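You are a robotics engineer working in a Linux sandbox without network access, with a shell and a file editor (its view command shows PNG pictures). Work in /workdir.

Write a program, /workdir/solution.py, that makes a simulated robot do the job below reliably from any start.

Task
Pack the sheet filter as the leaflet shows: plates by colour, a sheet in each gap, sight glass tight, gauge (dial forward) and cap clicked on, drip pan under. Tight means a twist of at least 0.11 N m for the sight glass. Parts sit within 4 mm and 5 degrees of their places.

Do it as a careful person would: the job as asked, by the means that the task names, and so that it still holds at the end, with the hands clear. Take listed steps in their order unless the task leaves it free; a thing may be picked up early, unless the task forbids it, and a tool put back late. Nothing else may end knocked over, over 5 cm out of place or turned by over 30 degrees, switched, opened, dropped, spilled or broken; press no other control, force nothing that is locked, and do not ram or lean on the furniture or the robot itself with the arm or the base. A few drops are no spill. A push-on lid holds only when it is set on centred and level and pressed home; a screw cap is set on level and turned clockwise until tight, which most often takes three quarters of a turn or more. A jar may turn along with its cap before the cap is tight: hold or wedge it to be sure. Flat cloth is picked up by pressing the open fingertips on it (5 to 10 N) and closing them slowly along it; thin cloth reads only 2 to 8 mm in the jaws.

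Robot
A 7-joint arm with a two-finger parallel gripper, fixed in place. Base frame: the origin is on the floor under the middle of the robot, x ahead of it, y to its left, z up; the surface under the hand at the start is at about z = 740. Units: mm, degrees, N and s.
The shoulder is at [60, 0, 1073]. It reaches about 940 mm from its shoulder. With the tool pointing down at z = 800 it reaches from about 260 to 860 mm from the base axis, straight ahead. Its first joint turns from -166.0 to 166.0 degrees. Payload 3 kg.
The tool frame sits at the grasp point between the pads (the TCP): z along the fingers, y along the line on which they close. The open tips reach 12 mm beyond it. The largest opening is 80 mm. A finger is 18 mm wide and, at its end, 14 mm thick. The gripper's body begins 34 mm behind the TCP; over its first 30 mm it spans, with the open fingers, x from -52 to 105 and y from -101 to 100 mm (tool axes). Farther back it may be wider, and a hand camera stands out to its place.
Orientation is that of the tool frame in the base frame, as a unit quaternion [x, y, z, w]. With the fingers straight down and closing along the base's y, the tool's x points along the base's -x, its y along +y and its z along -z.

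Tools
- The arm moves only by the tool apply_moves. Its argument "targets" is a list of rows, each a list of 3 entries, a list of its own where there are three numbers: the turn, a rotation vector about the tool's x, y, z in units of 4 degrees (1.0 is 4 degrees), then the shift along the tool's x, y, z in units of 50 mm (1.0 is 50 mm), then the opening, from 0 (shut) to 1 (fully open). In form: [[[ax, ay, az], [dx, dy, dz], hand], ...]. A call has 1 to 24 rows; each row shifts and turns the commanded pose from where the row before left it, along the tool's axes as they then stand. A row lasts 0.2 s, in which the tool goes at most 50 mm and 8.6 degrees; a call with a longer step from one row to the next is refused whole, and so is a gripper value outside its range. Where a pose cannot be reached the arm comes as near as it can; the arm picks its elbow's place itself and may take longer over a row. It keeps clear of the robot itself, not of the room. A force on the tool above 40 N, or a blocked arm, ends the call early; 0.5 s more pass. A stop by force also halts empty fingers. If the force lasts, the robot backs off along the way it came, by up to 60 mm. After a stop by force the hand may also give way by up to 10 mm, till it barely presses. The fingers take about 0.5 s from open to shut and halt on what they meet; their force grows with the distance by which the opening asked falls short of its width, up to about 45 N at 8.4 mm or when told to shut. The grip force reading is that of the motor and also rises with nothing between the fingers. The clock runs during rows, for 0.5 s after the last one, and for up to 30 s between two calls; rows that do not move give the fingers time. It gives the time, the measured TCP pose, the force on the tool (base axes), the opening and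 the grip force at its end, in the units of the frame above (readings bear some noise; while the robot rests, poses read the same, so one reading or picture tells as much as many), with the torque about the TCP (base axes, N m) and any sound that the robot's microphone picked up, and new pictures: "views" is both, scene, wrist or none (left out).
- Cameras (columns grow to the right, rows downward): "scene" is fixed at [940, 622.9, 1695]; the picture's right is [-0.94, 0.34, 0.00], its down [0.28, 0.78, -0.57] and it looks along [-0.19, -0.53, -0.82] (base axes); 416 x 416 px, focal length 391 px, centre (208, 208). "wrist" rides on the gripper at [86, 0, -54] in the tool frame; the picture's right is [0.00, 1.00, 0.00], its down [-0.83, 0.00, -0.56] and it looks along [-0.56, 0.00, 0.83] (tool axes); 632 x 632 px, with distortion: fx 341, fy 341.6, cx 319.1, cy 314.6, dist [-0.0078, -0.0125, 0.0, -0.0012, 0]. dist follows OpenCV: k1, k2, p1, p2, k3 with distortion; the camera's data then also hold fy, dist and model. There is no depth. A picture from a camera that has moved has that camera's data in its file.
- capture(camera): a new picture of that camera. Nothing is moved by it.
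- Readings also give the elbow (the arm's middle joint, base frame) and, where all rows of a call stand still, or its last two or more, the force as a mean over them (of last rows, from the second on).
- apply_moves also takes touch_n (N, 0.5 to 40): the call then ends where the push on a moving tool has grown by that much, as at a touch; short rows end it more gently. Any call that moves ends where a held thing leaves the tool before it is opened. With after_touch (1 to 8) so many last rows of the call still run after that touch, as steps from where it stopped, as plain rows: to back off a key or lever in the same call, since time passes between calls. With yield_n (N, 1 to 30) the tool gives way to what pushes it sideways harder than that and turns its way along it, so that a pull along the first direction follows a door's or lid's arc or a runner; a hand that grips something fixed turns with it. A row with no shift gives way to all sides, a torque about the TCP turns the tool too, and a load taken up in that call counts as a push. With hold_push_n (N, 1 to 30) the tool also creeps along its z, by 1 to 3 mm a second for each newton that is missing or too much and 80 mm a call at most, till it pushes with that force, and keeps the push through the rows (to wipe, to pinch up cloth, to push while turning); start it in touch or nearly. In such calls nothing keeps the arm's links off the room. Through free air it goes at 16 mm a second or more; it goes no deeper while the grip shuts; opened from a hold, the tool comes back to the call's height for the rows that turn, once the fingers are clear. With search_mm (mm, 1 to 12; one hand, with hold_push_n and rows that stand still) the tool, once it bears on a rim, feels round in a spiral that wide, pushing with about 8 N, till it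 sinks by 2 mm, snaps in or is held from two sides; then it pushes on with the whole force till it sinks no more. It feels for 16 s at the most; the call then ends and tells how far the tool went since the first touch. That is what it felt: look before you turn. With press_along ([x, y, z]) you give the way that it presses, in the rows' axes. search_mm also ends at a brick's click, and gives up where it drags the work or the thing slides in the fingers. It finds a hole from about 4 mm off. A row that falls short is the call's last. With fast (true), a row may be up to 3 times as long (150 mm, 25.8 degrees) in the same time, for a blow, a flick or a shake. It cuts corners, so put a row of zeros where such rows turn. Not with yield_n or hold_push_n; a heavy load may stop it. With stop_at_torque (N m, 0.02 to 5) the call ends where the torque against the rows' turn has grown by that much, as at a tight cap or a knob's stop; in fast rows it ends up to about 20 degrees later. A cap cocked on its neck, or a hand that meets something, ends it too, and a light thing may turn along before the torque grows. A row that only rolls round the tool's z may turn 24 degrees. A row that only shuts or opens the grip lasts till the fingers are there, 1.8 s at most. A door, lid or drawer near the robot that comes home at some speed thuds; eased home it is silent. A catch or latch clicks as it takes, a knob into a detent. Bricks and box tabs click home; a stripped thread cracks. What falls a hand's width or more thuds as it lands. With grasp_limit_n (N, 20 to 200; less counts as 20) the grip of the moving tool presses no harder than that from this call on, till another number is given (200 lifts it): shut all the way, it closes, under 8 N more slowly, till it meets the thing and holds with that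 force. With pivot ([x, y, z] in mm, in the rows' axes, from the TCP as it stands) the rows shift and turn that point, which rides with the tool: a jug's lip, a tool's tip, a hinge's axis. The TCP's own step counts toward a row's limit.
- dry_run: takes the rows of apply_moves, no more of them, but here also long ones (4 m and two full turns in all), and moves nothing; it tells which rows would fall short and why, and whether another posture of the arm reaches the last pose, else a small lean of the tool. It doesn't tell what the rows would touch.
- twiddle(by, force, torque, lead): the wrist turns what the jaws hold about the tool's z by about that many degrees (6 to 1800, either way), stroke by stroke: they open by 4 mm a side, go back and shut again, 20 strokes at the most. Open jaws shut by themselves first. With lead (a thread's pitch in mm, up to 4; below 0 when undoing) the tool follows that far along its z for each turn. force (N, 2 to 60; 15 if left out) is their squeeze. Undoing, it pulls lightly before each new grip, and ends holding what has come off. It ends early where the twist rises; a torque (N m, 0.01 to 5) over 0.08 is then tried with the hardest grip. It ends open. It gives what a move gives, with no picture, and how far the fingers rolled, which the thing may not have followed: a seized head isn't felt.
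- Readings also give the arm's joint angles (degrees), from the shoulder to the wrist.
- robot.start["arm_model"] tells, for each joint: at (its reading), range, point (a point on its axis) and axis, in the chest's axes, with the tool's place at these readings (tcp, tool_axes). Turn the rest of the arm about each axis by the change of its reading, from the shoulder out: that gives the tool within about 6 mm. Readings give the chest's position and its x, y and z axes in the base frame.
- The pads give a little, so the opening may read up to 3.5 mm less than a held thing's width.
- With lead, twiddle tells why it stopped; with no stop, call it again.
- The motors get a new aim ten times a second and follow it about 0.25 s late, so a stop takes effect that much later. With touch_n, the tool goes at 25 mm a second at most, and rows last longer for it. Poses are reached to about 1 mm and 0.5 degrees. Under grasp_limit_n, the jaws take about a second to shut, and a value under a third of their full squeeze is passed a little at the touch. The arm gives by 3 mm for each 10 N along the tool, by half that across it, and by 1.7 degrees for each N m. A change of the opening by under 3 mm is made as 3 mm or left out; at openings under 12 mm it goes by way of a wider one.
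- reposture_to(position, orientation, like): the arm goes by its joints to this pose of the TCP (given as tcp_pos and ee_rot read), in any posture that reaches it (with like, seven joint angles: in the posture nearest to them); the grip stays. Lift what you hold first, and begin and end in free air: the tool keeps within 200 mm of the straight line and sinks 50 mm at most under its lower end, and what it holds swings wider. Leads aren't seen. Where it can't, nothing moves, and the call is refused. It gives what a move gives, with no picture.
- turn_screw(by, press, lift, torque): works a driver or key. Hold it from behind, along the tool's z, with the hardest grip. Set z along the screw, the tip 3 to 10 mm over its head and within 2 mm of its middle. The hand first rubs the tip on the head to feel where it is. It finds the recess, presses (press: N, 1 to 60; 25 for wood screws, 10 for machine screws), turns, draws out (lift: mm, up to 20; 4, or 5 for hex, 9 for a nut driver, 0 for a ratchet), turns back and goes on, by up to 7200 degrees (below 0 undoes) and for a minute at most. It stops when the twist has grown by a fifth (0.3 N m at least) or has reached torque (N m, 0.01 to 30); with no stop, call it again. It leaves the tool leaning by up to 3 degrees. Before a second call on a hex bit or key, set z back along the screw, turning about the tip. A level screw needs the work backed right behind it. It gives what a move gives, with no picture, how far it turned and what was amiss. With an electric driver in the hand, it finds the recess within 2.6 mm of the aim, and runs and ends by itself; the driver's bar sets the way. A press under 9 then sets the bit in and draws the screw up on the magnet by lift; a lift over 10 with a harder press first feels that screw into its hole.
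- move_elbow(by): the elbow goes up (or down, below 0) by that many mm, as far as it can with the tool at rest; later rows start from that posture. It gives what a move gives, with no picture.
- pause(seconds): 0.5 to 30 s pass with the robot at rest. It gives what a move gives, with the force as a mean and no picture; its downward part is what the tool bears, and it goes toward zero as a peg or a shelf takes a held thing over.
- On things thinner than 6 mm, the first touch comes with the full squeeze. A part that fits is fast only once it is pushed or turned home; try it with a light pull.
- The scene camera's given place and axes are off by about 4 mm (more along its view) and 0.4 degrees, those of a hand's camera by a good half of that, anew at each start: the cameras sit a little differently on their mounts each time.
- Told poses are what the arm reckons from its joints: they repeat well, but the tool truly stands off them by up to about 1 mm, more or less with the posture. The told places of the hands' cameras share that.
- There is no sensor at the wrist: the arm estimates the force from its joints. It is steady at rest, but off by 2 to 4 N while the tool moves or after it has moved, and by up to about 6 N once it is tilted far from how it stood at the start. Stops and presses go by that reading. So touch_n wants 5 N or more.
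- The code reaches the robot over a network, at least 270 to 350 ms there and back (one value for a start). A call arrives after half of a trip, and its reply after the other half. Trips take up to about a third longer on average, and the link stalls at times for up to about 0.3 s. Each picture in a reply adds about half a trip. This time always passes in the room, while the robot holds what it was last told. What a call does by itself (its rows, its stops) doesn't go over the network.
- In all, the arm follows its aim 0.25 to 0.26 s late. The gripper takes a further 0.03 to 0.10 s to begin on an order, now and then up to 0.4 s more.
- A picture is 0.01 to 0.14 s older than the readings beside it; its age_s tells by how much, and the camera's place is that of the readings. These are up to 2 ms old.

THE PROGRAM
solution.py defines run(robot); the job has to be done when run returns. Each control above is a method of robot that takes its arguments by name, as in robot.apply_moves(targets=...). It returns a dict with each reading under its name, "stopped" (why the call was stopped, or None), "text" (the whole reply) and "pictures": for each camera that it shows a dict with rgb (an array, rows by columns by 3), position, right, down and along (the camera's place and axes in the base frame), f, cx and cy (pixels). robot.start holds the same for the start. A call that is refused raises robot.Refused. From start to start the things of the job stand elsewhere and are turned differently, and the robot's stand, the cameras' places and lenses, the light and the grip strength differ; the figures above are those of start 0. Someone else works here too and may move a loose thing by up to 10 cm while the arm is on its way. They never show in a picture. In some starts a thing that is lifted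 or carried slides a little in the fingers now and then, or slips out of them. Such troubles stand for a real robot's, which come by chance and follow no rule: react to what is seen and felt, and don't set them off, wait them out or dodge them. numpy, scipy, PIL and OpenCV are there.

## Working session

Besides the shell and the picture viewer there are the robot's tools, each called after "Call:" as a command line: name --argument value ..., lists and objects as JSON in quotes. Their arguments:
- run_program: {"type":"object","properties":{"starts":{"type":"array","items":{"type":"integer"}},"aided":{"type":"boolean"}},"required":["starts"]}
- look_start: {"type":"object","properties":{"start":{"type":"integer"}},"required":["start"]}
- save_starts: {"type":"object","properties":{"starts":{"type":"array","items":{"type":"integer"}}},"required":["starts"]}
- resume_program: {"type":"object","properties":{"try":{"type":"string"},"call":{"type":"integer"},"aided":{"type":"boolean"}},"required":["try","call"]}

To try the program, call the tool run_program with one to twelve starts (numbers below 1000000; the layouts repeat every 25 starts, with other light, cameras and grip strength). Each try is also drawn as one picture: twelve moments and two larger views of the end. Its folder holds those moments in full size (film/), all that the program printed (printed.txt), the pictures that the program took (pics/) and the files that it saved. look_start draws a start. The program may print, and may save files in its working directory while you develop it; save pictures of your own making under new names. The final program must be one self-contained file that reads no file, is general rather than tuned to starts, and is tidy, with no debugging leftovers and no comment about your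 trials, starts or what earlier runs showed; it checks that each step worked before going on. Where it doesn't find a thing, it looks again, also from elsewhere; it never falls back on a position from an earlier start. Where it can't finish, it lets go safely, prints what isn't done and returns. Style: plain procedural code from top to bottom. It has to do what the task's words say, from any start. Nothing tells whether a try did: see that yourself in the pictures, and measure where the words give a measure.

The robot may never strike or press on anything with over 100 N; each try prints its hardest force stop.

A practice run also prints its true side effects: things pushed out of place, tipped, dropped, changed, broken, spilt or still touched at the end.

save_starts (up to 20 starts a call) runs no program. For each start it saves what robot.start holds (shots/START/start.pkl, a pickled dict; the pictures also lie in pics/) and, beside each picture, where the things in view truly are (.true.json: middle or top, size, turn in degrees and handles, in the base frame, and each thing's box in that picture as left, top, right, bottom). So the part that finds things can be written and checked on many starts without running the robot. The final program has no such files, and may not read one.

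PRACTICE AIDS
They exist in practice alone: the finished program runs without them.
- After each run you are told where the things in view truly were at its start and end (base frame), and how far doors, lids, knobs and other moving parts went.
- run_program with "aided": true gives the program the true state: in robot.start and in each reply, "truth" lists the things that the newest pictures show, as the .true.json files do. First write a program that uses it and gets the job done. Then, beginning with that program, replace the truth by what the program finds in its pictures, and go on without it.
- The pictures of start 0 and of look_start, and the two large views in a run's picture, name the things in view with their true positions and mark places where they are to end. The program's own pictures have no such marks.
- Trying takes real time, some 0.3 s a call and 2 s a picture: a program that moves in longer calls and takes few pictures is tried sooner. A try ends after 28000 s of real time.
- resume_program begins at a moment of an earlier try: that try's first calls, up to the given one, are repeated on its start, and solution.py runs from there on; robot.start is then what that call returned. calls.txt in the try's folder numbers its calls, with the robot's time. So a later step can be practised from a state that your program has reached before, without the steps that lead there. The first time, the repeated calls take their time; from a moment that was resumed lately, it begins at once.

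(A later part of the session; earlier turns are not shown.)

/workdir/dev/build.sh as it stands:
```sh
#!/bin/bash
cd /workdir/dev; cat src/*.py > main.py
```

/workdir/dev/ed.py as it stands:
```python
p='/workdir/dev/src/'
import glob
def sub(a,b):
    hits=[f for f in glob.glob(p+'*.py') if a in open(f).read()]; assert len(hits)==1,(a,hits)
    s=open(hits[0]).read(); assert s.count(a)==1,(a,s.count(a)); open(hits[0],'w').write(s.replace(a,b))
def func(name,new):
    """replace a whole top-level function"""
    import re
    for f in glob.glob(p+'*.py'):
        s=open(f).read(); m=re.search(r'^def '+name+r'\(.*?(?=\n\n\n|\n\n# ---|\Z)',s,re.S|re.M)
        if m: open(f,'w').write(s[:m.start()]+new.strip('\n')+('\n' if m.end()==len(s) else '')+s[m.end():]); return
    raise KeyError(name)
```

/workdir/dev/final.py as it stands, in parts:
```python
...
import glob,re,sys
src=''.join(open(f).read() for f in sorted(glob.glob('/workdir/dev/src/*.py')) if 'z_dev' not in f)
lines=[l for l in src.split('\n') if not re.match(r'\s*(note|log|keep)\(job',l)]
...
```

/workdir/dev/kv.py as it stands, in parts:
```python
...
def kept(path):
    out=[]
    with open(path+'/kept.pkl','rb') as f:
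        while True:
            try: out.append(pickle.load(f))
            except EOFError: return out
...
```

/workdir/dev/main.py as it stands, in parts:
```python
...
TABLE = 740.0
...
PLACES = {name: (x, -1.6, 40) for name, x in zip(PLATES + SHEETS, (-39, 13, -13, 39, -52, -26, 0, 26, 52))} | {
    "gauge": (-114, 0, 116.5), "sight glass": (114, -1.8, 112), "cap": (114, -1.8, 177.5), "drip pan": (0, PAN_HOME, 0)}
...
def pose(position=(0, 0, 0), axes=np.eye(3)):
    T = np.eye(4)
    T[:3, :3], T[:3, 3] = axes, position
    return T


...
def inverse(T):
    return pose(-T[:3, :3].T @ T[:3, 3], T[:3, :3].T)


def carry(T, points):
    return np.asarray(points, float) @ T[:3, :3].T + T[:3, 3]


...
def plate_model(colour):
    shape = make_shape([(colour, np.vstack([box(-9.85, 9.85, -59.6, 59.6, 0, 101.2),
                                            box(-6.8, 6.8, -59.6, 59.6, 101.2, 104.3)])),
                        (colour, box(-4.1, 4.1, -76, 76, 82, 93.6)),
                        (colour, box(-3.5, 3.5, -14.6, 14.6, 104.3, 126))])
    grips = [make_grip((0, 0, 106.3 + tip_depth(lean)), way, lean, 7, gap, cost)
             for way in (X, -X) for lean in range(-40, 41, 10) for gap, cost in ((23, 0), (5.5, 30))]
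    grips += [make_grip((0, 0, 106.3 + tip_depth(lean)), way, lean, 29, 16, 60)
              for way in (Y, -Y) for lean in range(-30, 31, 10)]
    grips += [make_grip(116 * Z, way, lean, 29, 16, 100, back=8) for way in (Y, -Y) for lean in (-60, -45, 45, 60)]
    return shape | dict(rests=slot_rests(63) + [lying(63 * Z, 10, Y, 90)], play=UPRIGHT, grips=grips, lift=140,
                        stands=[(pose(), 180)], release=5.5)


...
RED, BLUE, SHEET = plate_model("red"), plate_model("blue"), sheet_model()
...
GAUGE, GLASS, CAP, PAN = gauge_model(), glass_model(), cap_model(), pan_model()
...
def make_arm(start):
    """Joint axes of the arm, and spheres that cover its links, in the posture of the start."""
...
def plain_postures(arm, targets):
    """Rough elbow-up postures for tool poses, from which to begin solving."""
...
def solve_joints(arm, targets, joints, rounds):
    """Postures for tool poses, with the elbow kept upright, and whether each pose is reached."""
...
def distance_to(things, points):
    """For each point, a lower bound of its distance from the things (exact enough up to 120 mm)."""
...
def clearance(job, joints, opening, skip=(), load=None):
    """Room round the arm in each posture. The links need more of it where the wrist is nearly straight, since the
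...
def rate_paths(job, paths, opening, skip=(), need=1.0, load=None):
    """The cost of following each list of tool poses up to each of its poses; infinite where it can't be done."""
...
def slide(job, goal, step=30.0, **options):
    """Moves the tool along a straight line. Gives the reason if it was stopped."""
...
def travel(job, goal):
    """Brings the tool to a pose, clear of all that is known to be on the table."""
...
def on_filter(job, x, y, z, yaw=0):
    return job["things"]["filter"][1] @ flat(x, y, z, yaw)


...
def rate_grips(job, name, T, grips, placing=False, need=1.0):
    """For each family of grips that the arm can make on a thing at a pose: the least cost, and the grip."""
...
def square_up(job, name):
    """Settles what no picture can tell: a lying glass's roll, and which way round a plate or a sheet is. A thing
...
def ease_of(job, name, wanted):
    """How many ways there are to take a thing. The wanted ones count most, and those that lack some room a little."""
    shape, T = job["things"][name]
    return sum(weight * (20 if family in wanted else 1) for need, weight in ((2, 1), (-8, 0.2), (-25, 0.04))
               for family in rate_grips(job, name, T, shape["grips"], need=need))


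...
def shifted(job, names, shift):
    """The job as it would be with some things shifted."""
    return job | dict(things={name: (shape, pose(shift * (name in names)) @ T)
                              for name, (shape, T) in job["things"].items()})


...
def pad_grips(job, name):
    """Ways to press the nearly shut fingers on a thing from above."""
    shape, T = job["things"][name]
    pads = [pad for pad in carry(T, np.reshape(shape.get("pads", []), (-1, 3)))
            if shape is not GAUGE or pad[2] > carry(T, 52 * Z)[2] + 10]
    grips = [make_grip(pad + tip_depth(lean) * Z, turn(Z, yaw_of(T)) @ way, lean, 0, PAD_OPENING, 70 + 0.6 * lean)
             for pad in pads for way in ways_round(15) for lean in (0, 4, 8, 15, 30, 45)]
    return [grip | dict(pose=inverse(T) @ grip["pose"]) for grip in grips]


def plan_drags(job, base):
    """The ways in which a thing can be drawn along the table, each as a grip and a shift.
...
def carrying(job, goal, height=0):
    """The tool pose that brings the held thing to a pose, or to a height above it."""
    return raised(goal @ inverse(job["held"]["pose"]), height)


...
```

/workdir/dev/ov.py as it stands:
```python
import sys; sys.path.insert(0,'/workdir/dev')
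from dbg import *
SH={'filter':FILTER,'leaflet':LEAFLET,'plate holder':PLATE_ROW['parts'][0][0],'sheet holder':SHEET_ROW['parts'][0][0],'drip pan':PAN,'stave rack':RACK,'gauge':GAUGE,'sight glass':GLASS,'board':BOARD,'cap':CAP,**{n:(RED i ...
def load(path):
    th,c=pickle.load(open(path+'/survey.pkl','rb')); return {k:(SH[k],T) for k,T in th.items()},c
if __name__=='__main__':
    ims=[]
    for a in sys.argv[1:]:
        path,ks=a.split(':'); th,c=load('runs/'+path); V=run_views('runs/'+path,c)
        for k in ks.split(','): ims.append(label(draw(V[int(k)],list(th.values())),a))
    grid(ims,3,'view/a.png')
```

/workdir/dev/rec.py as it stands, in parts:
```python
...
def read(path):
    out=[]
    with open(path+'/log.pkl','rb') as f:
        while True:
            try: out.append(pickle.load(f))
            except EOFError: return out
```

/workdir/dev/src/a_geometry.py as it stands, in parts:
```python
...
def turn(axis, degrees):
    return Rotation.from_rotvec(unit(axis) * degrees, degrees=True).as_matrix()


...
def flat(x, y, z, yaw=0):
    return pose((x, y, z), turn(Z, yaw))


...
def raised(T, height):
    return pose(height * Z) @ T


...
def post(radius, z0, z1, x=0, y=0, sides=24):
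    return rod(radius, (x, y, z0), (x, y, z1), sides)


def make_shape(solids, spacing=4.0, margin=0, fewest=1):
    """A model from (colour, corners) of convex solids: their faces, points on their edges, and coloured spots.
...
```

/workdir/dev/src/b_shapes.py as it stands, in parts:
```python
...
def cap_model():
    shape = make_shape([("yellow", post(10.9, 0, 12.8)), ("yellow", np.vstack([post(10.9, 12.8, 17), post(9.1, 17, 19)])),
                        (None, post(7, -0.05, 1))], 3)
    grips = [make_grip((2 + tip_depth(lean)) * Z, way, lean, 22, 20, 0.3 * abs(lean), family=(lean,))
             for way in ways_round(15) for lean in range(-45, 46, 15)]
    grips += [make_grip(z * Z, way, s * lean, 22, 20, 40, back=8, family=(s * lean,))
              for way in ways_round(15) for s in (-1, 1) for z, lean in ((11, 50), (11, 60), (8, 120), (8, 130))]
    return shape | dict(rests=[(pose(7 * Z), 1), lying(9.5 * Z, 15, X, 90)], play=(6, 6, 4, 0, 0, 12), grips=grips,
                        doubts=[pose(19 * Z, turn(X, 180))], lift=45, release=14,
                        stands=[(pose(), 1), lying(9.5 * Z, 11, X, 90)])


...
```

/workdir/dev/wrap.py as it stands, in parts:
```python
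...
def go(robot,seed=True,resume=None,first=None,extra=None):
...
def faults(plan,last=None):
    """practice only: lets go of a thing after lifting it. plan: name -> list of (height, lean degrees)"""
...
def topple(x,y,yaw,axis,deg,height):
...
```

```bash
cd /workdir && cat > /tmp/e.py <<'EOF'
import sys; sys.path.insert(0,'/workdir/dev')
from ed import *
sub('''    shape = make_shape([("yellow", post(10.9, 0, 12.8)), ("yellow", np.vstack([post(10.9, 12.8, 17), post(9.1, 17, 19)])),
                        (None, post(7, -0.05, 1))], 3)''','''    shape = make_shape([("yellow", post(10.9, 0, 12.8)),
                        ("yellow", np.vstack([post(10.9, 12.8, 17), post(9.1, 17, 19)])),
                        (None, post(7, -0.05, 1))], 3)''')
EOF
python3 /tmp/e.py; dev/build.sh; python3 dev/final.py; cat dev/final.py; cat dev/st.py; cat dev/kin.sh; ls runs | tail -8; cat runs/033_start1006/log.txt 2>/dev/null | tail -30 | cut -c1-200
```

```text
1693 lines
"""builds the self-contained program"""
import glob,re,sys
src=''.join(open(f).read() for f in sorted(glob.glob('/workdir/dev/src/*.py')) if 'z_dev' not in f)
lines=[l for l in src.split('\n') if not re.match(r'\s*(note|log|keep)\(job',l)]
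out=re.sub(r'\n{4,}','\n\n\n','\n'.join(lines)).rstrip('\n')+'\n'
out=re.sub(r'\n+(# -{20})',r'\n\n\n\1',out)
out=out.replace(' as trouble:  # DEVAS',':')
compile(out,'solution.py','exec')
for i,l in enumerate(out.split('\n'),1):
    if len(l)>120: print('long',i,len(l),l.strip()[:60])
open(sys.argv[1] if len(sys.argv)>1 else '/workdir/dev/final_out.py','w').write(out); print(len(out.split('\n')),'lines')
"""first searches of the small things, replayed on recorded surveys"""
import glob,re,os,time
os.environ['OMP_NUM_THREADS']='1'
from sv import *
from ov import truth
from multiprocessing import Pool
cv2.setNumThreads(1)
def one(run):
    t0=time.time()
    th,view,L=load(run); caps=[]; a=b=None
    for l in open(f'/workdir/runs/{run}/log.txt'):
        m=re.match(r'\s+\[(\d+)\] capture',l)
        if m: caps.append(int(m[1]))
        if l.startswith('leaflet') and a is None: a=caps[-3:]
        if l.startswith('gauge') and b is None: b=caps[-3:]; break
    V=[view(c) for c in a+b]; s=int(run.split('start')[1]); tr=truth(s%25)
    known={n:t for n,t in th.items() if n not in('gauge','sight glass','board','cap')}
    c=(th['filter'][1]@flat(320,0,0))[:3,3]; out=f'{s%25:2d} {run[4:]:8s}'
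    for n,S,k in (('gauge',GAUGE,'pressure gauge'),('sight glass',GLASS,'sight glass'),('board',BOARD,'fittings board'),('cap',CAP,'vent cap')):
        r,T=search(V,S,c,230,list(known.values()))
        ref=np.array(tr[k][0]['centre']) if k in tr else carry(th[n][1],S['middle']) if n in th else np.zeros(3)
        e=np.linalg.norm((carry(T,S['middle'])-ref)[:2]) if T is not None else 999
        out+=f' {n[-5:]} {r:.2f}'+(f' !{e:.0f}' if e>9 else '')
        if n in th and not (run=='028_start70' and n=='gauge'): known[n]=th[n]
    return out+f' {time.time()-t0:.0f}s'
if __name__=='__main__':
    runs=sorted([os.path.basename(os.path.dirname(f)) for p in sys.argv[1].split(',') for f in glob.glob(f'/workdir/runs/{p}*/survey.pkl')],key=lambda r:int(r.split('start')[1])%25)
    with Pool(2) as P:
        for l in P.imap(one,runs): print(l,flush=True)
#!/bin/bash
cd /workdir; dev/build.sh; OMP_NUM_THREADS=1 OPENBLAS_NUM_THREADS=1 python3 dev/kin.py "$@" | sed -E 's/Stopped: .*Not done.*\./STOP/; s/there is //g; s/sight //g; s/TROUBLE/T/g'
031_start89
032_start1004
032_start1006
032_start1020
033_start1004
033_start1006
033_start1020
033_start77
TROUBLE there is no way to hold the first red plate
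  [121] 239.1 apply n4 {'touch_n': 15} [696.5, 150.8, 965.4] F [0.2, 0.2, 1.0] w 79.7 0.0 q [12, 24, 2, 101, -1, 55, -46]
  [122] 240.4 apply n2  [696.4, 150.8, 965.0] F [0.1, 0.2, 1.0] w 79.7 0.0 q [12, 24, 2, 101, -1, 55, -46] mean force: [0.14, 0.15, 1.03]
  [123] 243.8 repos n0  [687.1, 185.3, 932.9] F [0.1, -1.0, 1.1] w 79.7 0.1 q [17, 27, 0, 102, 0, 51, 46]
  [124] capture wrist
  [125] 247.7 repos n0  [696.3, 151.1, 933.2] F [-0.7, -0.2, 1.9] w 79.7 0.3 q [12, 27, 2, 102, -1, 51, -46]
  [126] capture wrist
confirm2 first red plate moved [1.7 0.1] colour 0.95 0.94 [ 151.4 -170.2    8.3] yaw 7.7 tilt 89.1
off 230.4 89.1
plan first red plate: direct inf best inf of 1 here 0 there 44
TROUBLE there is no way to hold the first red plate
  [127] 251.0 apply n4 {'touch_n': 15} [696.3, 151.1, 965.5] F [-0.9, -1.1, 1.2] w 79.7 0.0 q [12, 24, 2, 101, -1, 55, -46]
  [128] 252.2 apply n2  [696.2, 151.1, 965.1] F [-0.9, -1.2, 1.2] w 79.7 0.1 q [12, 24, 2, 101, -1, 55, -46] mean force: [-0.89, -1.14, 1.14]
  [129] 255.6 repos n0  [686.5, 185.9, 933.4] F [0.4, -1.0, 2.6] w 79.7 0.1 q [17, 27, 0, 102, 0, 51, 47]
  [130] capture wrist
  [131] 259.4 repos n0  [696.2, 151.8, 933.3] F [-0.5, 0.5, 2.1] w 79.7 0.2 q [13, 27, 1, 102, -1, 51, -46]
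  [132] capture wrist
confirm2 first red plate moved [1.7 0.1] colour 0.94 0.93 [ 151.3 -170.1    8.3] yaw 15.1 tilt 89.2
off 230.3 89.2
plan first red plate: direct inf best inf of 1 here 0 there 44
TROUBLE there is no way to hold the first red plate
  [133] 262.6 apply n4 {'touch_n': 15} [695.8, 151.4, 965.6] F [-0.1, 0.0, -0.4] w 79.7 0.0 q [13, 24, 1, 101, -1, 55, -46]
  [134] 264.0 apply n2  [695.8, 151.3, 965.4] F [-0.2, 0.0, -0.5] w 79.7 0.1 q [13, 24, 1, 101, -1, 55, -46] mean force: [-0.2, 0.0, -0.41]
  [135] 267.4 repos n0  [686.8, 185.6, 932.8] F [1.3, 0.9, 1.4] w 79.7 0.0 q [18, 27, -1, 102, 1, 51, 46]
  [136] capture wrist
  [137] 271.4 repos n0  [696.5, 151.5, 933.0] F [0.5, -1.0, 0.8] w 79.7 0.0 q [12, 27, 2, 102, -1, 51, -46]
  [138] capture wrist
confirm2 first red plate moved [1.8 0.1] colour 0.95 0.94 [ 151.2 -170.2    8.3] yaw 9.7 tilt 89.1
off 230.3 89.1
  [139] 275.0 repos n0  [349.6, 173.4, 1196.0] F [0.0, -1.8, -0.4] w 79.7 0.1 q [31, -40, 0, 137, 0, 83, 31]
```

```bash
cd /workdir && cat > /tmp/f1.py <<'EOF'
import sys; sys.path.insert(0,'/workdir/dev')
from main import *
import ov,kv,pickle
from rec import read
path='/workdir/runs/033_start1006'
K=kv.kept(path); th=K[-1][4]; th=dict(th); name='first red plate'; th[name]=K[-1][3][0]
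start=read(path)[0][2]
job=dict(arm=make_arm(start),things={k:(ov.SH[k],T) for k,T in th.items()},homes={},floor=TABLE,held=None,hindered=[])
square_up(job,name)
T=job['things'][name][1]; F=job['things']['filter'][1]
print((inverse(F)@T).round(2)); print(T.round(2))
for need in (1,-3,-8,-15,-25):
    r=rate_grips(job,name,T,RED['grips'],need=need); print(need,[(round(c),g['lean'],g['thickness']) for c,g in r.values()])
for g in RED['grips'][-8:]:
    tool=T@g['pose']; tilt=np.degrees(np.arccos(-tool[2,2]))
    j,ok=solve_joints(job['arm'],tool[None],plain_postures(job['arm'],tool[None]),30)
    print(round(tilt),ok,j.round(),clearance(job,j,g['opening'],(name,)).round(1),tool[:3,3].round())
EOF
python3 /tmp/f1.py
```

```text
[[ 2.0000e-02  0.0000e+00 -1.0000e+00  1.5124e+02]
 [ 0.0000e+00  1.0000e+00  0.0000e+00 -1.7016e+02]
 [ 1.0000e+00 -0.0000e+00  2.0000e-02  1.0020e+01]
 [ 0.0000e+00  0.0000e+00  0.0000e+00  1.0000e+00]]
[[-0.0000e+00 -1.0000e+00 -0.0000e+00  7.0884e+02]
 [ 2.0000e-02  0.0000e+00 -1.0000e+00  2.3622e+02]
 [ 1.0000e+00 -0.0000e+00  2.0000e-02  7.5002e+02]
 [ 0.0000e+00  0.0000e+00  0.0000e+00  1.0000e+00]]
1 []
-3 []
-8 []
-15 [(98, 60, 29), (98, 60, 29)]
-25 [(80, 60, 29), (80, 60, 29)]
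149 [False] [[  -2.   92.   -3.   36.  135.  139. -126.]] [-50.5] [709. 116. 745.]
134 [False] [[  -8.   92.   -1.   53.  112.  131. -139.]] [-129.5] [709. 114. 746.]
44 [ True] [[   1.   50.    0.   95.   60.   53. -134.]] [-24.1] [709. 115. 758.]
29 [ True] [[   5.   47.    0.   98.   46.   42. -121.]] [-9.4] [709. 116. 759.]
29 [ True] [[ 5. 47.  0. 98. 46. 42. 59.]] [-8.] [709. 116. 759.]
44 [ True] [[ 1. 50.  0. 95. 60. 53. 46.]] [-24.1] [709. 115. 758.]
134 [False] [[ -8.  92.  -1.  53. 112. 131.  41.]] [-129.7] [709. 114. 746.]
149 [False] [[ -2.  92.  -3.  36. 135. 139.  54.]] [-50.4] [709. 116. 745.]
```

```bash
cd /workdir && cat > /tmp/e.py <<'EOF'
import sys; sys.path.insert(0,'/workdir/dev')
from ed import *
sub('''    pads = [pad for pad in carry(T, np.reshape(shape.get("pads", []), (-1, 3)))
            if shape is not GAUGE or pad[2] > carry(T, 52 * Z)[2] + 10]
''','''    pads = carry(T, np.reshape(shape.get("pads", []), (-1, 3)))
    if shape is not PAN:
        pads = pads[distance_to([(shape, T)], pads + 3 * Z) > 2]
''')
sub('''                        stands=[(pose(), 180)], release=5.5)''','''                        stands=[(pose(), 180)], release=5.5, pads=[(x, 0, z) for x in (-10, 10) for z in (40, 60)])''')
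EOF
python3 /tmp/e.py; dev/build.sh; cat >> /tmp/f1.py <<'EOF'
job['left']=list(PLACES)
import main,time
goal=on_filter(job,*PLACES[name]); wanted=rate_grips(job,name,goal,RED['grips'],True)
t=time.time()
for grip,shift in plan_drags(job,name):
    print((F[:3,:3].T@shift).round(),grip['lean'],ease_of(shifted(job,[name],shift),name,wanted))
print(ease_of(job,name,wanted),time.time()-t)
EOF
python3 /tmp/f1.py | tail -14; grep -v '^  \[' runs/033_start1004/log.txt | cut -c1-160 | tail -40; cat runs/033_start1004/printed.txt
```

```text
29 [ True] [[   5.   47.    0.   98.   46.   42. -121.]] [-9.4] [709. 116. 759.]
29 [ True] [[ 5. 47.  0. 98. 46. 42. 59.]] [-8.] [709. 116. 759.]
44 [ True] [[ 1. 50.  0. 95. 60. 53. 46.]] [-24.1] [709. 115. 758.]
134 [False] [[ -8.  92.  -1.  53. 112. 131.  41.]] [-129.7] [709. 114. 746.]
149 [False] [[ -2.  92.  -3.  36. 135. 139.  54.]] [-50.4] [709. 116. 745.]
[  0. -40.   0.] 0 26.88
[ 20. -35.   0.] 0 27.080000000000002
[ 35. -20.   0.] 0 27.080000000000002
[40.  0.  0.] 0 1.6800000000000002
[-35.  20.   0.] 0 0
[-40.  -0.   0.] 0 0.8400000000000001
[-35. -20.   0.] 0 0.8400000000000001
[-20. -35.   0.] 0 1.04
0.8400000000000001 1.374821424484253
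confirm2 sight glass moved [0.9 0.8] colour 0.63 0.70 [369.8  18.4   8.8] yaw -85.4 tilt 0.2
plan sight glass: direct 7 best 7 of 1 here 8 there 1
confirm1 sight glass moved [0.2 0.2] colour 0.71 0.69 [369.6  18.3   8.8] yaw -85.6 tilt 0.2
took sight glass lean 0 drop 0 o52
in hand sight glass 0.64 [-0.7 -0.   0.1] [-0.1 -0.4 -0. ]
touches at 5.1
confirm1 sight glass moved [0.5 0.2] colour 0.73 0.71 [113.5  -2.1 111.6] yaw -145.0 tilt 0.3
off 0.6 0.3
confirm2 cap moved [1.2 0.4] colour 0.74 0.81 [392.4  98.3   9.2] yaw -90.4 tilt 0.0
plan cap: direct 64 best 64 of 1 here 6 there 7
confirm1 cap moved [0.3 0. ] colour 0.79 0.78 [392.1  98.2   9.2] yaw -90.4 tilt 0.0
TROUBLE a pose is out of reach
in hand cap 0.95 [-0.5 -0.1  0.6] [0. 0. 0.]
set down left 0.9 over -0.7
confirm2 cap moved [1.  0.5] colour 0.67 0.66 [392.2  98.9   9.4] yaw -90.7 tilt 0.2
plan cap: direct 64 best 64 of 1 here 6 there 7
confirm1 cap moved [0.2 0. ] colour 0.72 0.78 [392.   98.9   9.4] yaw -90.7 tilt 0.2
took cap lean 15 drop 0 o42
in hand cap 0.84 [-0.2 -0.1  1.4] [-0.  -1.2 -0. ]
touches at 3.5
confirm1 cap moved [0.2 0. ] colour 0.87 0.87 [114.2  -1.4 179.1] yaw 0.1 tilt 0.2
off 1.7 0.2
TROUBLE again: practice ends
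confirm2 cap moved [1.  1.8] colour 0.68 0.75 [114.1  -1.8 178.5] yaw 1.8 tilt 0.0
plan cap: direct 35 best 35 of 1 here 11 there 7
confirm1 cap moved [0.1 0.1] colour 0.46 0.92 [114.   -1.8 178.5] yaw 1.7 tilt 0.0
took cap lean 0 drop 0 o42
in hand cap 0.75 [-0.7 -0.  -0.1] [-0.   0.1  0. ]
touches at 3.5
confirm1 cap moved [0.4 0.2] colour 0.18 0.73 [114.1  -1.6 178.3] yaw -0.4 tilt 0.3
off 0.8 0.3
Stopped: practice ends. Not done: cap, drip pan.
115
```

```bash
cd /workdir && cat >> dev/wrap.py <<'EOF'
def tip_cap(deg,height):
    def act(job):
        h=job['held']; S=h['shape']; main.slide(job,main.raised(job['aim'],20))
        c=[main.on_filter(job,x,y,height,yaw)@main.pose(axes=main.turn(main.X,deg))@main.flat(0,0,0,a)@main.pose(-S['middle'])
           for x,y in ((170,-170),(230,-170),(260,-120),(100,-190)) for yaw in range(0,360,45) for a in range(0,360,30)]
        cost=main.rate_paths(job,[[main.carrying(job,T)] for T in c],30,need=8)[:,0]
        main.travel(job,main.carrying(job,c[cost.argmin()]))
    return act
EOF
cat > solution.py <<'EOF'
import sys; sys.path.insert(0,'/workdir/dev')
from wrap import *
import os
def run(robot):
    s=int(os.getcwd().split('start')[-1])%25
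    X,Y=main.X,main.Y
    if s==4:
        faults({'cap':[(40,tip_cap(72,40))]},'cap'); go(robot,seed=True,first='sight glass')
    if s==20:
        faults({'cap':[(40,tip_cap(80,45))]},'cap'); go(robot,seed=True,first='sight glass')
    if s==6:
        faults({'first red plate':[(140,topple(150,-170,0,Y,35,90))]},'first red plate'); go(robot,seed=True)
EOF
```

```text
(no output)
```

Call:
run_program --starts '[1004,1006,1020]'

```text
start 1004: the program ran to its end; ended at 244 s after 93 calls; force stops 0; side effects: none; picture: runs/034_start1004/film.png
truly, at the start (base frame, mm): inlet plate middle [460.0, -162.0, 813.0], turned 107.0 degrees; outlet plate middle [431.0, -66.0, 813.0], turned 107.0 degrees; inlet plate middle [446.0, -114.0, 813.0], turned 107.0 degrees; outlet plate middle [417.0, -18.0, 813.0], turned 107.0 degrees; filter sheet middle [771.0, -141.0, 810.0], turned 96.0 degrees; filter sheet middle [767.0, -104.0, 810.0], turned 96.0 degrees; filter sheet middle [763.0, -66.0, 810.0], turned 96.0 degrees; filter sheet middle [759.0, -28.0, 810.0], turned 96.0 degrees; filter sheet middle [754.0, 10.0, 810.0], turned 96.0 degrees; drip pan middle [618.0, 364.0, 755.0], turned 65.0 degrees; pressure gauge middle [647.0, 499.0, 790.0], turned 86.0 degrees; sight glass middle [570.0, 505.0, 787.0], turned 86.0 degrees; vent cap middle [490.0, 527.0, 757.0], turned 29.0 degrees; leaflet middle [353.0, 332.0, 873.0], turned 89.0 degrees
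truly, at the end (base frame, mm): inlet plate middle [460.0, -162.0, 813.0], turned 107.0 degrees; outlet plate middle [431.0, -66.0, 813.0], turned 107.0 degrees; inlet plate middle [446.0, -114.0, 813.0], turned 107.0 degrees; outlet plate middle [417.0, -18.0, 813.0], turned 107.0 degrees; filter sheet middle [771.0, -141.0, 810.0], turned 96.0 degrees; filter sheet middle [767.0, -104.0, 810.0], turned 96.0 degrees; filter sheet middle [763.0, -66.0, 810.0], turned 96.0 degrees; filter sheet middle [759.0, -28.0, 810.0], turned 96.0 degrees; filter sheet middle [754.0, 10.0, 810.0], turned 96.0 degrees; drip pan middle [618.0, 364.0, 755.0], turned 65.0 degrees; pressure gauge middle [647.0, 499.0, 790.0], turned 86.0 degrees; sight glass middle [590.0, 249.0, 891.0], turned 144.0 degrees; vent cap middle [590.0, 249.0, 928.0], turned -25.0 degrees; leaflet middle [353.0, 332.0, 873.0], turned 89.0 degrees
Stopped: practice ends. Not done: cap, drip pan.
115

start 1006: the program ran to its end; ended at 171 s after 91 calls; force stops 0; side effects: none; picture: runs/034_start1006/film.png
truly, at the start (base frame, mm): inlet plate middle [386.0, -264.0, 813.0], turned 97.0 degrees; outlet plate middle [373.0, -165.0, 813.0], turned 97.0 degrees; inlet plate middle [379.0, -215.0, 813.0], turned 97.0 degrees; outlet plate middle [367.0, -115.0, 813.0], turned 97.0 degrees; filter sheet middle [629.0, -160.0, 810.0], turned 63.0 degrees; filter sheet middle [646.0, -126.0, 810.0], turned 63.0 degrees; filter sheet middle [664.0, -92.0, 810.0], turned 63.0 degrees; filter sheet middle [681.0, -59.0, 810.0], turned 63.0 degrees; filter sheet middle [699.0, -25.0, 810.0], turned 63.0 degrees; drip pan middle [567.0, 294.0, 755.0], turned 118.0 degrees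; pressure gauge middle [651.0, 458.0, 790.0], turned 98.0 degrees; sight glass middle [575.0, 447.0, 787.0], turned 98.0 degrees; vent cap middle [505.0, 437.0, 757.0], turned 98.0 degrees; leaflet middle [323.0, 274.0, 873.0], turned 84.0 degrees
truly, at the end (base frame, mm): inlet plate middle [540.0, 46.0, 843.0], turned 90.0 degrees; outlet plate middle [373.0, -165.0, 813.0], turned 97.0 degrees; inlet plate middle [379.0, -215.0, 813.0], turned 97.0 degrees; outlet plate middle [367.0, -115.0, 813.0], turned 97.0 degrees; filter sheet middle [629.0, -160.0, 810.0], turned 63.0 degrees; filter sheet middle [646.0, -126.0, 810.0], turned 63.0 degrees; filter sheet middle [664.0, -92.0, 810.0], turned 63.0 degrees; filter sheet middle [681.0, -59.0, 810.0], turned 63.0 degrees; filter sheet middle [699.0, -25.0, 810.0], turned 63.0 degrees; drip pan middle [567.0, 294.0, 755.0], turned 118.0 degrees; pressure gauge middle [651.0, 458.0, 790.0], turned 98.0 degrees; sight glass middle [575.0, 447.0, 787.0], turned 98.0 degrees; vent cap middle [505.0, 437.0, 757.0], turned 98.0 degrees; leaflet middle [323.0, 274.0, 873.0], turned 84.0 degrees
Stopped: practice ends. Not done: first red plate, second red plate, first blue plate, second blue plate, sheet 1, sheet 2, sheet 3, sheet 4, sheet 5, gauge, sight glass, cap, drip pan.
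83

start 1020: the program ran to its end; ended at 251 s after 97 calls; force stops 0; side effects: none; picture: runs/034_start1020/film.png
truly, at the start (base frame, mm): inlet plate middle [796.0, 316.0, 813.0], turned -106.0 degrees; outlet plate middle [769.0, 219.0, 813.0], turned -106.0 degrees; inlet plate middle [783.0, 267.0, 813.0], turned -106.0 degrees; outlet plate middle [755.0, 171.0, 813.0], turned -106.0 degrees; filter sheet middle [492.0, 266.0, 810.0], turned -105.0 degrees; filter sheet middle [482.0, 229.0, 810.0], turned -105.0 degrees; filter sheet middle [472.0, 192.0, 810.0], turned -105.0 degrees; filter sheet middle [462.0, 156.0, 810.0], turned -105.0 degrees; filter sheet middle [452.0, 119.0, 810.0], turned -105.0 degrees; drip pan middle [600.0, -219.0, 755.0], turned -94.0 degrees; pressure gauge middle [604.0, -438.0, 790.0], turned -72.0 degrees; sight glass middle [678.0, -414.0, 787.0], turned -72.0 degrees; vent cap middle [758.0, -375.0, 757.0], turned -4.0 degrees; sheet holder middle [472.0, 192.0, 757.0], turned -105.0 degrees
truly, at the end (base frame, mm): inlet plate middle [796.0, 316.0, 813.0], turned -106.0 degrees; outlet plate middle [769.0, 219.0, 813.0], turned -106.0 degrees; inlet plate middle [783.0, 267.0, 813.0], turned -106.0 degrees; outlet plate middle [755.0, 171.0, 813.0], turned -106.0 degrees; filter sheet middle [492.0, 266.0, 810.0], turned -105.0 degrees; filter sheet middle [482.0, 229.0, 810.0], turned -105.0 degrees; filter sheet middle [472.0, 192.0, 810.0], turned -105.0 degrees; filter sheet middle [462.0, 156.0, 810.0], turned -105.0 degrees; filter sheet middle [452.0, 119.0, 810.0], turned -105.0 degrees; drip pan middle [600.0, -219.0, 755.0], turned -94.0 degrees; pressure gauge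 middle [604.0, -438.0, 790.0], turned -72.0 degrees; sight glass middle [660.0, -149.0, 891.0], turned 118.0 degrees; vent cap middle [660.0, -149.0, 928.0], turned -152.0 degrees
Stopped: practice ends. Not done: cap, drip pan.
122
```

```bash
cd /workdir && for s in 1004 1020 1006; do echo == $s; grep -v '^  \[' runs/034_start$s/log.txt | cut -c1-160 | awk '/FAULT/{f=1} f' | awk '/practice ends/{exit} 1'; done
```

```text
== 1004
== 1020
== 1006
FAULT first red plate 140
took first red plate lean 0 drop 0 o30
TROUBLE the first red plate slipped out of the fingers
confirm2 first red plate moved [4.  3.3] colour 0.14 0.07 [ 117.5 -166.8  178.9] yaw 1.9 tilt 31.9
first red plate 0.82 [ 111.3 -162.7    4.5] yaw -101.3 tilt 90.0
off 287.9 169.6
plan first red plate: direct inf best inf of 1 here 0 there 44
room: drag ['first red plate'] [-40.  -0.   0.] lean 0
confirm2 first red plate moved [5.7 4.1] colour 0.97 0.93 [  71.3 -161.7    8.3] yaw 167.6 tilt 89.2
off 259.8 89.6
plan first red plate: direct inf best 265 of 17 here 1 there 44
confirm1 first red plate moved [0.7 0.1] colour 0.78 0.53 [  71.3 -161.     9.9] yaw -12.5 tilt 89.2
took first red plate lean 60 drop 0 o45
in hand first red plate 0.84 [-1.   0.5  2.1] [-0.3  0.8 -0.1]
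set down left 0.0 over -0.1
confirm2 first red plate moved [1.2 0.2] colour 0.91 0.88 [-304.4    3.6    0.5] yaw 0.0 tilt 0.1
off 268.4 0.1
plan first red plate: direct 33 best 33 of 1 here 42 there 44
confirm1 first red plate moved [0. 0.] colour 0.94 0.83 [-304.4    3.6    0.5] yaw 0.0 tilt 0.1
took first red plate lean 0 drop 0 o30
in hand first red plate 0.93 [0.3 0.6 0.8] [ 0.1 -0.2  0.2]
set down left 0.0 over -0.5
confirm1 first red plate moved [0.2 0.2] colour 0.99 0.86 [-38.6  -2.1  39.4] yaw 0.0 tilt 0.2
off 0.8 0.2
```

```bash
cd /workdir && for s in 1004 1020; do echo == $s; grep -v '^  \[' runs/034_start$s/log.txt | cut -c1-160 | grep -A6 'plan cap' | head -12; done; tail -12 dev/wrap.py
```

```text
== 1004
plan cap: direct 63 best 63 of 1 here 6 there 7
confirm1 cap moved [0.5 0. ] colour 0.71 0.78 [391.9  98.3   9.4] yaw -85.8 tilt 0.0
TROUBLE a pose is out of reach
in hand cap 0.83 [-1.  -0.   0.2] [-0.  -0.1 -0. ]
set down left 0.0 over -0.7
confirm2 cap moved [0.8 3.2] colour 0.72 0.84 [391.9  99.    9.4] yaw -82.7 tilt 0.2
plan cap: direct 63 best 63 of 1 here 6 there 7
confirm1 cap moved [0.4 0. ] colour 0.77 0.81 [391.6  98.7   9.4] yaw -82.7 tilt 0.2
took cap lean 15 drop 0 o42
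in hand cap 0.85 [-0.5 -0.1  1.3] [-0.  -0.6 -0. ]
touches at 3.1
confirm1 cap moved [0.1 0. ] colour 0.80 0.90 [114.   -1.3 179.2] yaw 0.1 tilt 0.2
== 1020
plan cap: direct 66 best 66 of 1 here 7 there 7
confirm1 cap moved [0.4 0.1] colour 0.73 0.64 [340.6  96.4   8.6] yaw 87.7 tilt 0.0
TROUBLE a pose is out of reach
in hand cap 0.76 [-0.3  0.3  0.3] [ 0.  -0.1  0. ]
set down left 0.0 over -0.6
confirm2 cap moved [1.1 0.5] colour 0.40 0.72 [340.7  97.3   8.8] yaw 87.5 tilt 0.2
plan cap: direct 66 best 66 of 1 here 7 there 7
confirm1 cap moved [0.1 0.1] colour 0.74 0.64 [340.7  97.2   8.8] yaw 87.4 tilt 0.2
took cap lean 15 drop 0 o42
in hand cap 0.77 [-0.4  0.3  1. ] [0. 0. 0.]
touches at 2.7
confirm1 cap moved [0.5 0. ] colour 0.58 0.68 [114.   -2.2 178.3] yaw 0.1 tilt 0.3
        T=main.on_filter(job,x,y,height,yaw)@main.pose(axes=main.turn(axis,deg))@main.pose(-S['middle'])
        best=min([(main.rate_paths(job,[[main.carrying(job,T@main.flat(0,0,0,a))]],30)[0,0],a) for a in ((0,180) if 'cap' not in h['name'] else range(0,360,30))])
        main.travel(job,main.carrying(job,T@main.flat(0,0,0,best[1])))
    return act
def tip_cap(deg,height):
    def act(job):
        h=job['held']; S=h['shape']; main.slide(job,main.raised(job['aim'],20))
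        c=[main.on_filter(job,x,y,height,yaw)@main.pose(axes=main.turn(main.X,deg))@main.flat(0,0,0,a)@main.pose(-S['middle'])
           for x,y in ((170,-170),(230,-170),(260,-120),(100,-190)) for yaw in range(0,360,45) for a in range(0,360,30)]
        cost=main.rate_paths(job,[[main.carrying(job,T)] for T in c],30,need=8)[:,0]
        main.travel(job,main.carrying(job,c[cost.argmin()]))
    return act
```

```bash
cd /workdir && cat > /tmp/f2.py <<'EOF'
import sys; sys.path.insert(0,'/workdir/dev')
from main import *
import ov,kv,pickle
from rec import read
path='/workdir/runs/034_start1004'
K=kv.kept(path); k=[k for k in K if k[0]=='hand' and k[2]=='cap'][0]; th=dict(k[4])
start=read(path)[0][2]
g=[g for g in CAP['grips'] if g['lean']==15][0]
job=dict(arm=make_arm(start),things={k:(ov.SH[k],T) for k,T in th.items()},homes={},floor=TABLE,held=g|dict(pose=inverse(g['pose'])),hindered=[])
for deg,height in ((72,40),(80,45),(72,60),(60,40)):
    c=[on_filter(job,x,y,height,yaw)@pose(axes=turn(X,deg))@flat(0,0,0,a)@pose(-CAP['middle']) for x,y in ((170,-170),(230,-170),(260,-120),(100,-190)) for yaw in range(0,360,45) for a in range(0,360,30)]
    tools=np.array([carrying(job,T) for T in c])
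    j,ok=solve_joints(job['arm'],tools,plain_postures(job['arm'],tools),30)
    print(deg,height,ok.sum(),clearance(job,j[ok],30).max(), np.isfinite(rate_paths(job,tools[:,None],30,need=8)).sum())
EOF
python3 /tmp/f2.py; grep -n -B8 'out of reach' runs/034_start1004/log.txt | cut -c1-170 | head -12
```

```text
72 40 90 4.6190365018908786 0
80 45 79 2.6342250192170695 0
72 60 94 15.500653250293734 7
60 40 117 23.82134997182837 8
41-  [31] 143.7 repos n0  [498.0, 536.8, 813.1] F [0.5, 1.8, -1.1] w 42.0 0.0 q [50, 53, 0, 73, 0, 69, 2]
42-  [32] capture wrist
43-confirm1 cap moved [0.5 0. ] colour 0.71 0.78 [391.9  98.3   9.4] yaw -85.8 tilt 0.0
44-  [33] 145.6 apply n1  [495.4, 532.9, 794.5] F [0.2, 0.8, -1.5] w 42.0 0.0 q [50, 54, 1, 74, 0, 67, 2]
45-  [34] 147.7 apply n3 {'touch_n': 8} [490.2, 526.6, 764.7] F [0.3, 0.4, -1.1] w 42.0 0.0 q [50, 56, 1, 76, 0, 63, 2]
46-  [35] 149.2 apply n2  [490.2, 526.7, 765.1] F [0.4, 0.5, -1.0] w 20.7 32.0 q [50, 56, 1, 76, 0, 63, 2] mean force: [0.38, 0.48, -1.02]
47-  [36] 150.7 apply n3  [490.0, 526.8, 805.3] F [1.0, -1.4, -1.2] w 20.7 31.9 q [50, 51, 1, 78, 0, 66, 2]
48-  [37] 151.7 apply n1  [489.5, 526.4, 824.6] F [0.6, -0.1, -0.9] w 20.7 32.2 q [50, 49, 1, 78, 0, 68, 2]
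49:TROUBLE a pose is out of reach
```

```bash
cd /workdir && sed -i 's/tip_cap(72,40)/tip_cap(72,60)/; s/tip_cap(80,45)/tip_cap(76,66)/' solution.py && sed -i 's/30,need=8)\[:,0\]/30,need=5)[:,0]/' dev/wrap.py
```

```text
(no output)
```

Call:
run_program --starts '[1004,1020]'

```text
start 1004: the program ran to its end; ended at 504 s after 230 calls; force stops 0; side effects: none; picture: runs/035_start1004/film.png
truly, at the start (base frame, mm): inlet plate middle [460.0, -162.0, 813.0], turned 107.0 degrees; outlet plate middle [431.0, -66.0, 813.0], turned 107.0 degrees; inlet plate middle [446.0, -114.0, 813.0], turned 107.0 degrees; outlet plate middle [417.0, -18.0, 813.0], turned 107.0 degrees; filter sheet middle [771.0, -141.0, 810.0], turned 96.0 degrees; filter sheet middle [767.0, -104.0, 810.0], turned 96.0 degrees; filter sheet middle [763.0, -66.0, 810.0], turned 96.0 degrees; filter sheet middle [759.0, -28.0, 810.0], turned 96.0 degrees; filter sheet middle [754.0, 10.0, 810.0], turned 96.0 degrees; drip pan middle [618.0, 364.0, 755.0], turned 65.0 degrees; pressure gauge middle [647.0, 499.0, 790.0], turned 86.0 degrees; sight glass middle [570.0, 505.0, 787.0], turned 86.0 degrees; vent cap middle [490.0, 527.0, 757.0], turned 29.0 degrees; leaflet middle [353.0, 332.0, 873.0], turned 89.0 degrees
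truly, at the end (base frame, mm): inlet plate middle [460.0, -162.0, 813.0], turned 107.0 degrees; outlet plate middle [431.0, -66.0, 813.0], turned 107.0 degrees; inlet plate middle [446.0, -114.0, 813.0], turned 107.0 degrees; outlet plate middle [417.0, -18.0, 813.0], turned 107.0 degrees; filter sheet middle [771.0, -141.0, 810.0], turned 96.0 degrees; filter sheet middle [767.0, -104.0, 810.0], turned 96.0 degrees; filter sheet middle [763.0, -66.0, 810.0], turned 96.0 degrees; filter sheet middle [759.0, -28.0, 810.0], turned 96.0 degrees; filter sheet middle [754.0, 10.0, 810.0], turned 96.0 degrees; drip pan middle [618.0, 364.0, 755.0], turned 65.0 degrees; pressure gauge middle [647.0, 499.0, 790.0], turned 86.0 degrees; sight glass middle [590.0, 249.0, 891.0], turned 24.0 degrees; vent cap middle [752.0, 293.0, 751.0], turned 73.0 degrees; leaflet middle [353.0, 332.0, 873.0], turned 89.0 degrees
Stopped: there is no way to hold the cap. Not done: cap, drip pan.
252

start 1020: the program ran to its end; ended at 561 s after 179 calls; force stops 0; side effects: none; picture: runs/035_start1020/film.png
truly, at the start (base frame, mm): inlet plate middle [796.0, 316.0, 813.0], turned -106.0 degrees; outlet plate middle [769.0, 219.0, 813.0], turned -106.0 degrees; inlet plate middle [783.0, 267.0, 813.0], turned -106.0 degrees; outlet plate middle [755.0, 171.0, 813.0], turned -106.0 degrees; filter sheet middle [492.0, 266.0, 810.0], turned -105.0 degrees; filter sheet middle [482.0, 229.0, 810.0], turned -105.0 degrees; filter sheet middle [472.0, 192.0, 810.0], turned -105.0 degrees; filter sheet middle [462.0, 156.0, 810.0], turned -105.0 degrees; filter sheet middle [452.0, 119.0, 810.0], turned -105.0 degrees; drip pan middle [600.0, -219.0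, 755.0], turned -94.0 degrees; pressure gauge middle [604.0, -438.0, 790.0], turned -72.0 degrees; sight glass middle [678.0, -414.0, 787.0], turned -72.0 degrees; vent cap middle [758.0, -375.0, 757.0], turned -4.0 degrees; sheet holder middle [472.0, 192.0, 757.0], turned -105.0 degrees
truly, at the end (base frame, mm): inlet plate middle [796.0, 316.0, 813.0], turned -106.0 degrees; outlet plate middle [769.0, 219.0, 813.0], turned -106.0 degrees; inlet plate middle [783.0, 267.0, 813.0], turned -106.0 degrees; outlet plate middle [755.0, 171.0, 813.0], turned -106.0 degrees; filter sheet middle [492.0, 266.0, 810.0], turned -105.0 degrees; filter sheet middle [482.0, 229.0, 810.0], turned -105.0 degrees; filter sheet middle [472.0, 192.0, 810.0], turned -105.0 degrees; filter sheet middle [462.0, 156.0, 810.0], turned -105.0 degrees; filter sheet middle [452.0, 119.0, 810.0], turned -105.0 degrees; drip pan middle [600.0, -219.0, 755.0], turned -94.0 degrees; pressure gauge middle [604.0, -438.0, 790.0], turned -72.0 degrees; sight glass middle [660.0, -149.0, 891.0], turned 126.0 degrees; vent cap middle [556.0, -322.0, 751.0], turned -2.0 degrees
Stopped: there is no way to hold the cap. Not done: cap, drip pan.
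312
```

```bash
cd /workdir && for s in 1004 1020; do echo == $s; grep -v '^  \[' runs/035_start$s/log.txt | cut -c1-160 | awk '/FAULT/{f=1} f' | head -22; done
```

```text
== 1004
FAULT cap 40
took cap lean 15 drop 0 o42
TROUBLE the cap slipped out of the fingers
confirm2 cap moved [2.  1.1] colour 0.00 0.02 [ 178.8 -169.5  100. ] yaw 73.8 tilt 72.0
cap 0.50 [ 160.6 -142.3    3.3] yaw -86.9 tilt 0.0
plan cap: direct 37 best 37 of 1 here 7 there 7
confirm1 cap moved [1.5 0.1] colour 0.53 0.51 [ 160.2 -143.7    3.3] yaw -87.0 tilt 0.0
took cap lean 0 drop 0 o42
in hand cap 0.55 [ 0.5 -0.  15. ] [ 0.  -0.4 -0. ]
touches at 3.6
no snap at 4.4
in hand cap 0.56 [ 0.7 -0.   0.5] [ 0.   3.5 -0. ]
touches at 2.8
no snap at 4.5
in hand cap 0.55 [-0.  -0.1 -0.2] [ 0.  -0.2 -0. ]
touches at 2.7
no snap at 4.9
TROUBLE the cap doesn't click on
in hand cap 0.45 [-0.8  0.  -0.8] [ 0.  -8.4 -0. ]
set down left 0.0 over -1.5
confirm2 cap moved [3.8 0.2] colour 0.04 0.12 [ 1.594e+02 -1.468e+02  1.000e-01] yaw 168.0 tilt 0.1
cap 0.34 [ 158.9 -156.3   10.7] yaw -9.0 tilt 90.0
== 1020
FAULT cap 40
took cap lean 15 drop 0 o42
TROUBLE the cap slipped out of the fingers
confirm2 cap moved [2.6 2.9] colour 0.00 0.12 [ 220.7 -172.4  106.1] yaw -92.9 tilt 76.0
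cap 0.43 [ 278.6 -105.    10.5] yaw 88.9 tilt 90.0
plan cap: direct inf best inf of 109 here 3 there 7
TROUBLE there is no way to hold the cap
confirm2 cap moved [0.3 1.4] colour 0.74 0.85 [ 278.3 -104.9   10.8] yaw 87.5 tilt 90.0
plan cap: direct inf best inf of 109 here 3 there 7
TROUBLE there is no way to hold the cap
confirm2 cap moved [0.8 0.8] colour 0.73 0.81 [ 278.4 -105.4   11.6] yaw 88.3 tilt 90.0
plan cap: direct inf best inf of 109 here 3 there 7
TROUBLE there is no way to hold the cap
confirm2 cap moved [0.6 0.2] colour 0.71 0.86 [ 278.3 -105.    11.1] yaw 88.1 tilt 90.0
plan cap: direct inf best inf of 109 here 3 there 7
TROUBLE there is no way to hold the cap
confirm2 cap moved [0.1 0.3] colour 0.70 0.89 [ 278.3 -105.1   11.2] yaw 87.8 tilt 90.0
plan cap: direct inf best inf of 109 here 3 there 7
TROUBLE there is no way to hold the cap
confirm2 cap moved [0.2 0.1] colour 0.71 0.85 [ 278.3 -105.1   11.4] yaw 87.9 tilt 90.0
plan cap: direct inf best inf of 109 here 3 there 7
TROUBLE there is no way to hold the cap
```

```bash
cd /workdir && cat dev/shots.py dev/sv.py; grep -n -A22 'FAULT' runs/035_start1004/log.txt | cut -c1-130
```

```text
"""shots.py run name calls... : crops round a thing's true place from the pictures of some calls"""
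import sys,pickle; sys.path.insert(0,'/workdir/dev')
from main import *
from rec import read
run='/workdir/runs/'+sys.argv[1]; P=np.array(eval(sys.argv[2]),float); L=read(run); out=[]
half=float(sys.argv[4]) if len(sys.argv)>4 else 90
for c in eval(sys.argv[3]):
    r=L[c][2]
    if not isinstance(r,dict) or 'wrist' not in r.get('pictures',{}): continue
    p=r['pictures']['wrist']; v=make_view(p); u=project(v,P); d=np.linalg.norm(P-v['eye'][:3,3]); s=341*half/d
    M=np.array([[160/s,0,160-u[0]*160/s],[0,160/s,160-u[1]*160/s]])
    im=cv2.warpAffine(np.ascontiguousarray(p['rgb'][:,:,::-1]),M,(320,320),flags=cv2.INTER_CUBIC); cv2.putText(im,str(c),(3,14),0,0.5,(0,255,255),1); out.append(im)
while len(out)%4: out.append(out[0]*0)
cv2.imwrite('/workdir/view/a.png',np.vstack([np.hstack(out[k:k+4]) for k in range(0,len(out),4)]))
"""helpers: views of a run's calls"""
import sys,pickle; sys.path.insert(0,'/workdir/dev')
from main import *
import main as M
from rec import read
from ov import SH
np.set_printoptions(suppress=True,precision=2,linewidth=200)
def load(run):
    run='/workdir/runs/'+run; L=[x for x in read(run) if not isinstance(x[2],str)]
    th,cor=pickle.load(open(run+'/survey.pkl','rb')); st=L[0][2]
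    mount=inverse(pose(st['tcp_pos'],Rotation.from_quat(st['ee_rot']).as_matrix()))@make_view(st['pictures']['wrist'])['told']
    def view(c):
        v=make_view(L[c][2]['pictures']['wrist'],cor); v['tool']=v['told']@inverse(mount)
        w=[x[2]['grip_width'] for x in L[:c] if 'grip_width' in x[2]][-1]; v['blind']=[(finger_shape(w),v['tool'])]; return v
    return {k:(SH[k],T) for k,T in th.items()},view,L
55:FAULT cap 40
56-  [44] 155.3 apply n2  [757.7, 299.2, 802.0] F [0.9, -0.3, 1.5] w 29.9 0.1 q [9, 66, 4, 63, 64, 72, -76] mean force: [0.94, -0.
57-  [45] 156.8 apply n2  [757.7, 299.1, 802.1] F [1.0, -0.3, 1.6] w 0.0 24.9 q [9, 66, 4, 63, 64, 72, -76] mean force: [0.95, -0.
58-took cap lean 15 drop 0 o42
59-  [46] 158.3 apply n3  [757.9, 298.9, 846.9] F [-0.4, -1.4, 2.6] w 0.0 25.6 q [9, 61, 4, 67, 63, 72, -74]
60-TROUBLE the cap slipped out of the fingers
61-  [47] 159.3 apply n1  [757.9, 299.0, 846.9] F [-0.4, -1.4, 2.8] w 0.0 25.5 q [9, 61, 4, 67, 63, 72, -74] mean force: [-0.38, -
62-  [48] 160.9 apply n2  [757.9, 299.0, 846.9] F [-0.4, -1.4, 2.8] w 36.0 0.0 q [9, 61, 4, 67, 63, 72, -74] mean force: [-0.39, -
63-  [49] 162.5 apply n4  [767.5, 255.5, 871.1] F [0.1, -0.2, 4.2] w 36.0 0.2 q [7, 59, 1, 67, 64, 77, -74]
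64-  [50] 164.1 apply n2  [767.4, 255.7, 870.7] F [0.3, -0.3, 4.2] w 80.0 0.0 q [7, 59, 1, 67, 64, 77, -74] mean force: [0.26, -0.
65-  [51] 165.5 repos n0  [779.1, 256.7, 922.3] F [0.3, 0.8, 1.8] w 80.0 0.2 q [6, 54, 1, 67, 63, 77, -74]
66-  [52] 169.5 repos n0  [797.9, 297.0, 946.5] F [0.3, -0.9, -0.4] w 80.0 0.1 q [24, 46, -1, 70, -10, 51, 51]
67-  [53] 170.7 repos n0  [788.8, 293.3, 891.7] F [-0.3, -1.0, -0.6] w 80.0 0.1 q [24, 51, -1, 70, -10, 51, 51]
68-  [54] capture wrist
69-  [55] 174.9 repos n0  [770.3, 335.3, 891.1] F [0.0, -1.0, 0.0] w 80.0 0.0 q [24, 51, 0, 70, 10, 51, -51]
70-  [56] capture wrist
71-confirm2 cap moved [2.  1.1] colour 0.00 0.02 [ 178.8 -169.5  100. ] yaw 73.8 tilt 72.0
72-  [57] 178.0 repos n0  [719.5, 288.1, 1091.7] F [0.2, -1.5, -0.5] w 80.0 0.0 q [24, 36, 0, 64, 0, 84, 0]
73-  [58] capture wrist
74-cap 0.50 [ 160.6 -142.3    3.3] yaw -86.9 tilt 0.0
75-plan cap: direct 37 best 37 of 1 here 7 there 7
76-  [59] 181.6 apply n2  [719.5, 288.0, 1091.3] F [0.3, -1.5, -0.8] w 42.0 0.0 q [24, 36, 0, 63, 0, 84, 0] mean force: [0.31, -1.
77-  [60] 183.6 repos n0  [730.3, 296.0, 807.3] F [1.3, -0.5, -0.2] w 42.0 0.2 q [24, 52, 0, 79, 0, 49, 35]
```

```bash
cd /workdir && python3 dev/shots.py 035_start1004 "(731,296,750)" "range(54,64)" 40
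```

```text
(no output)
```

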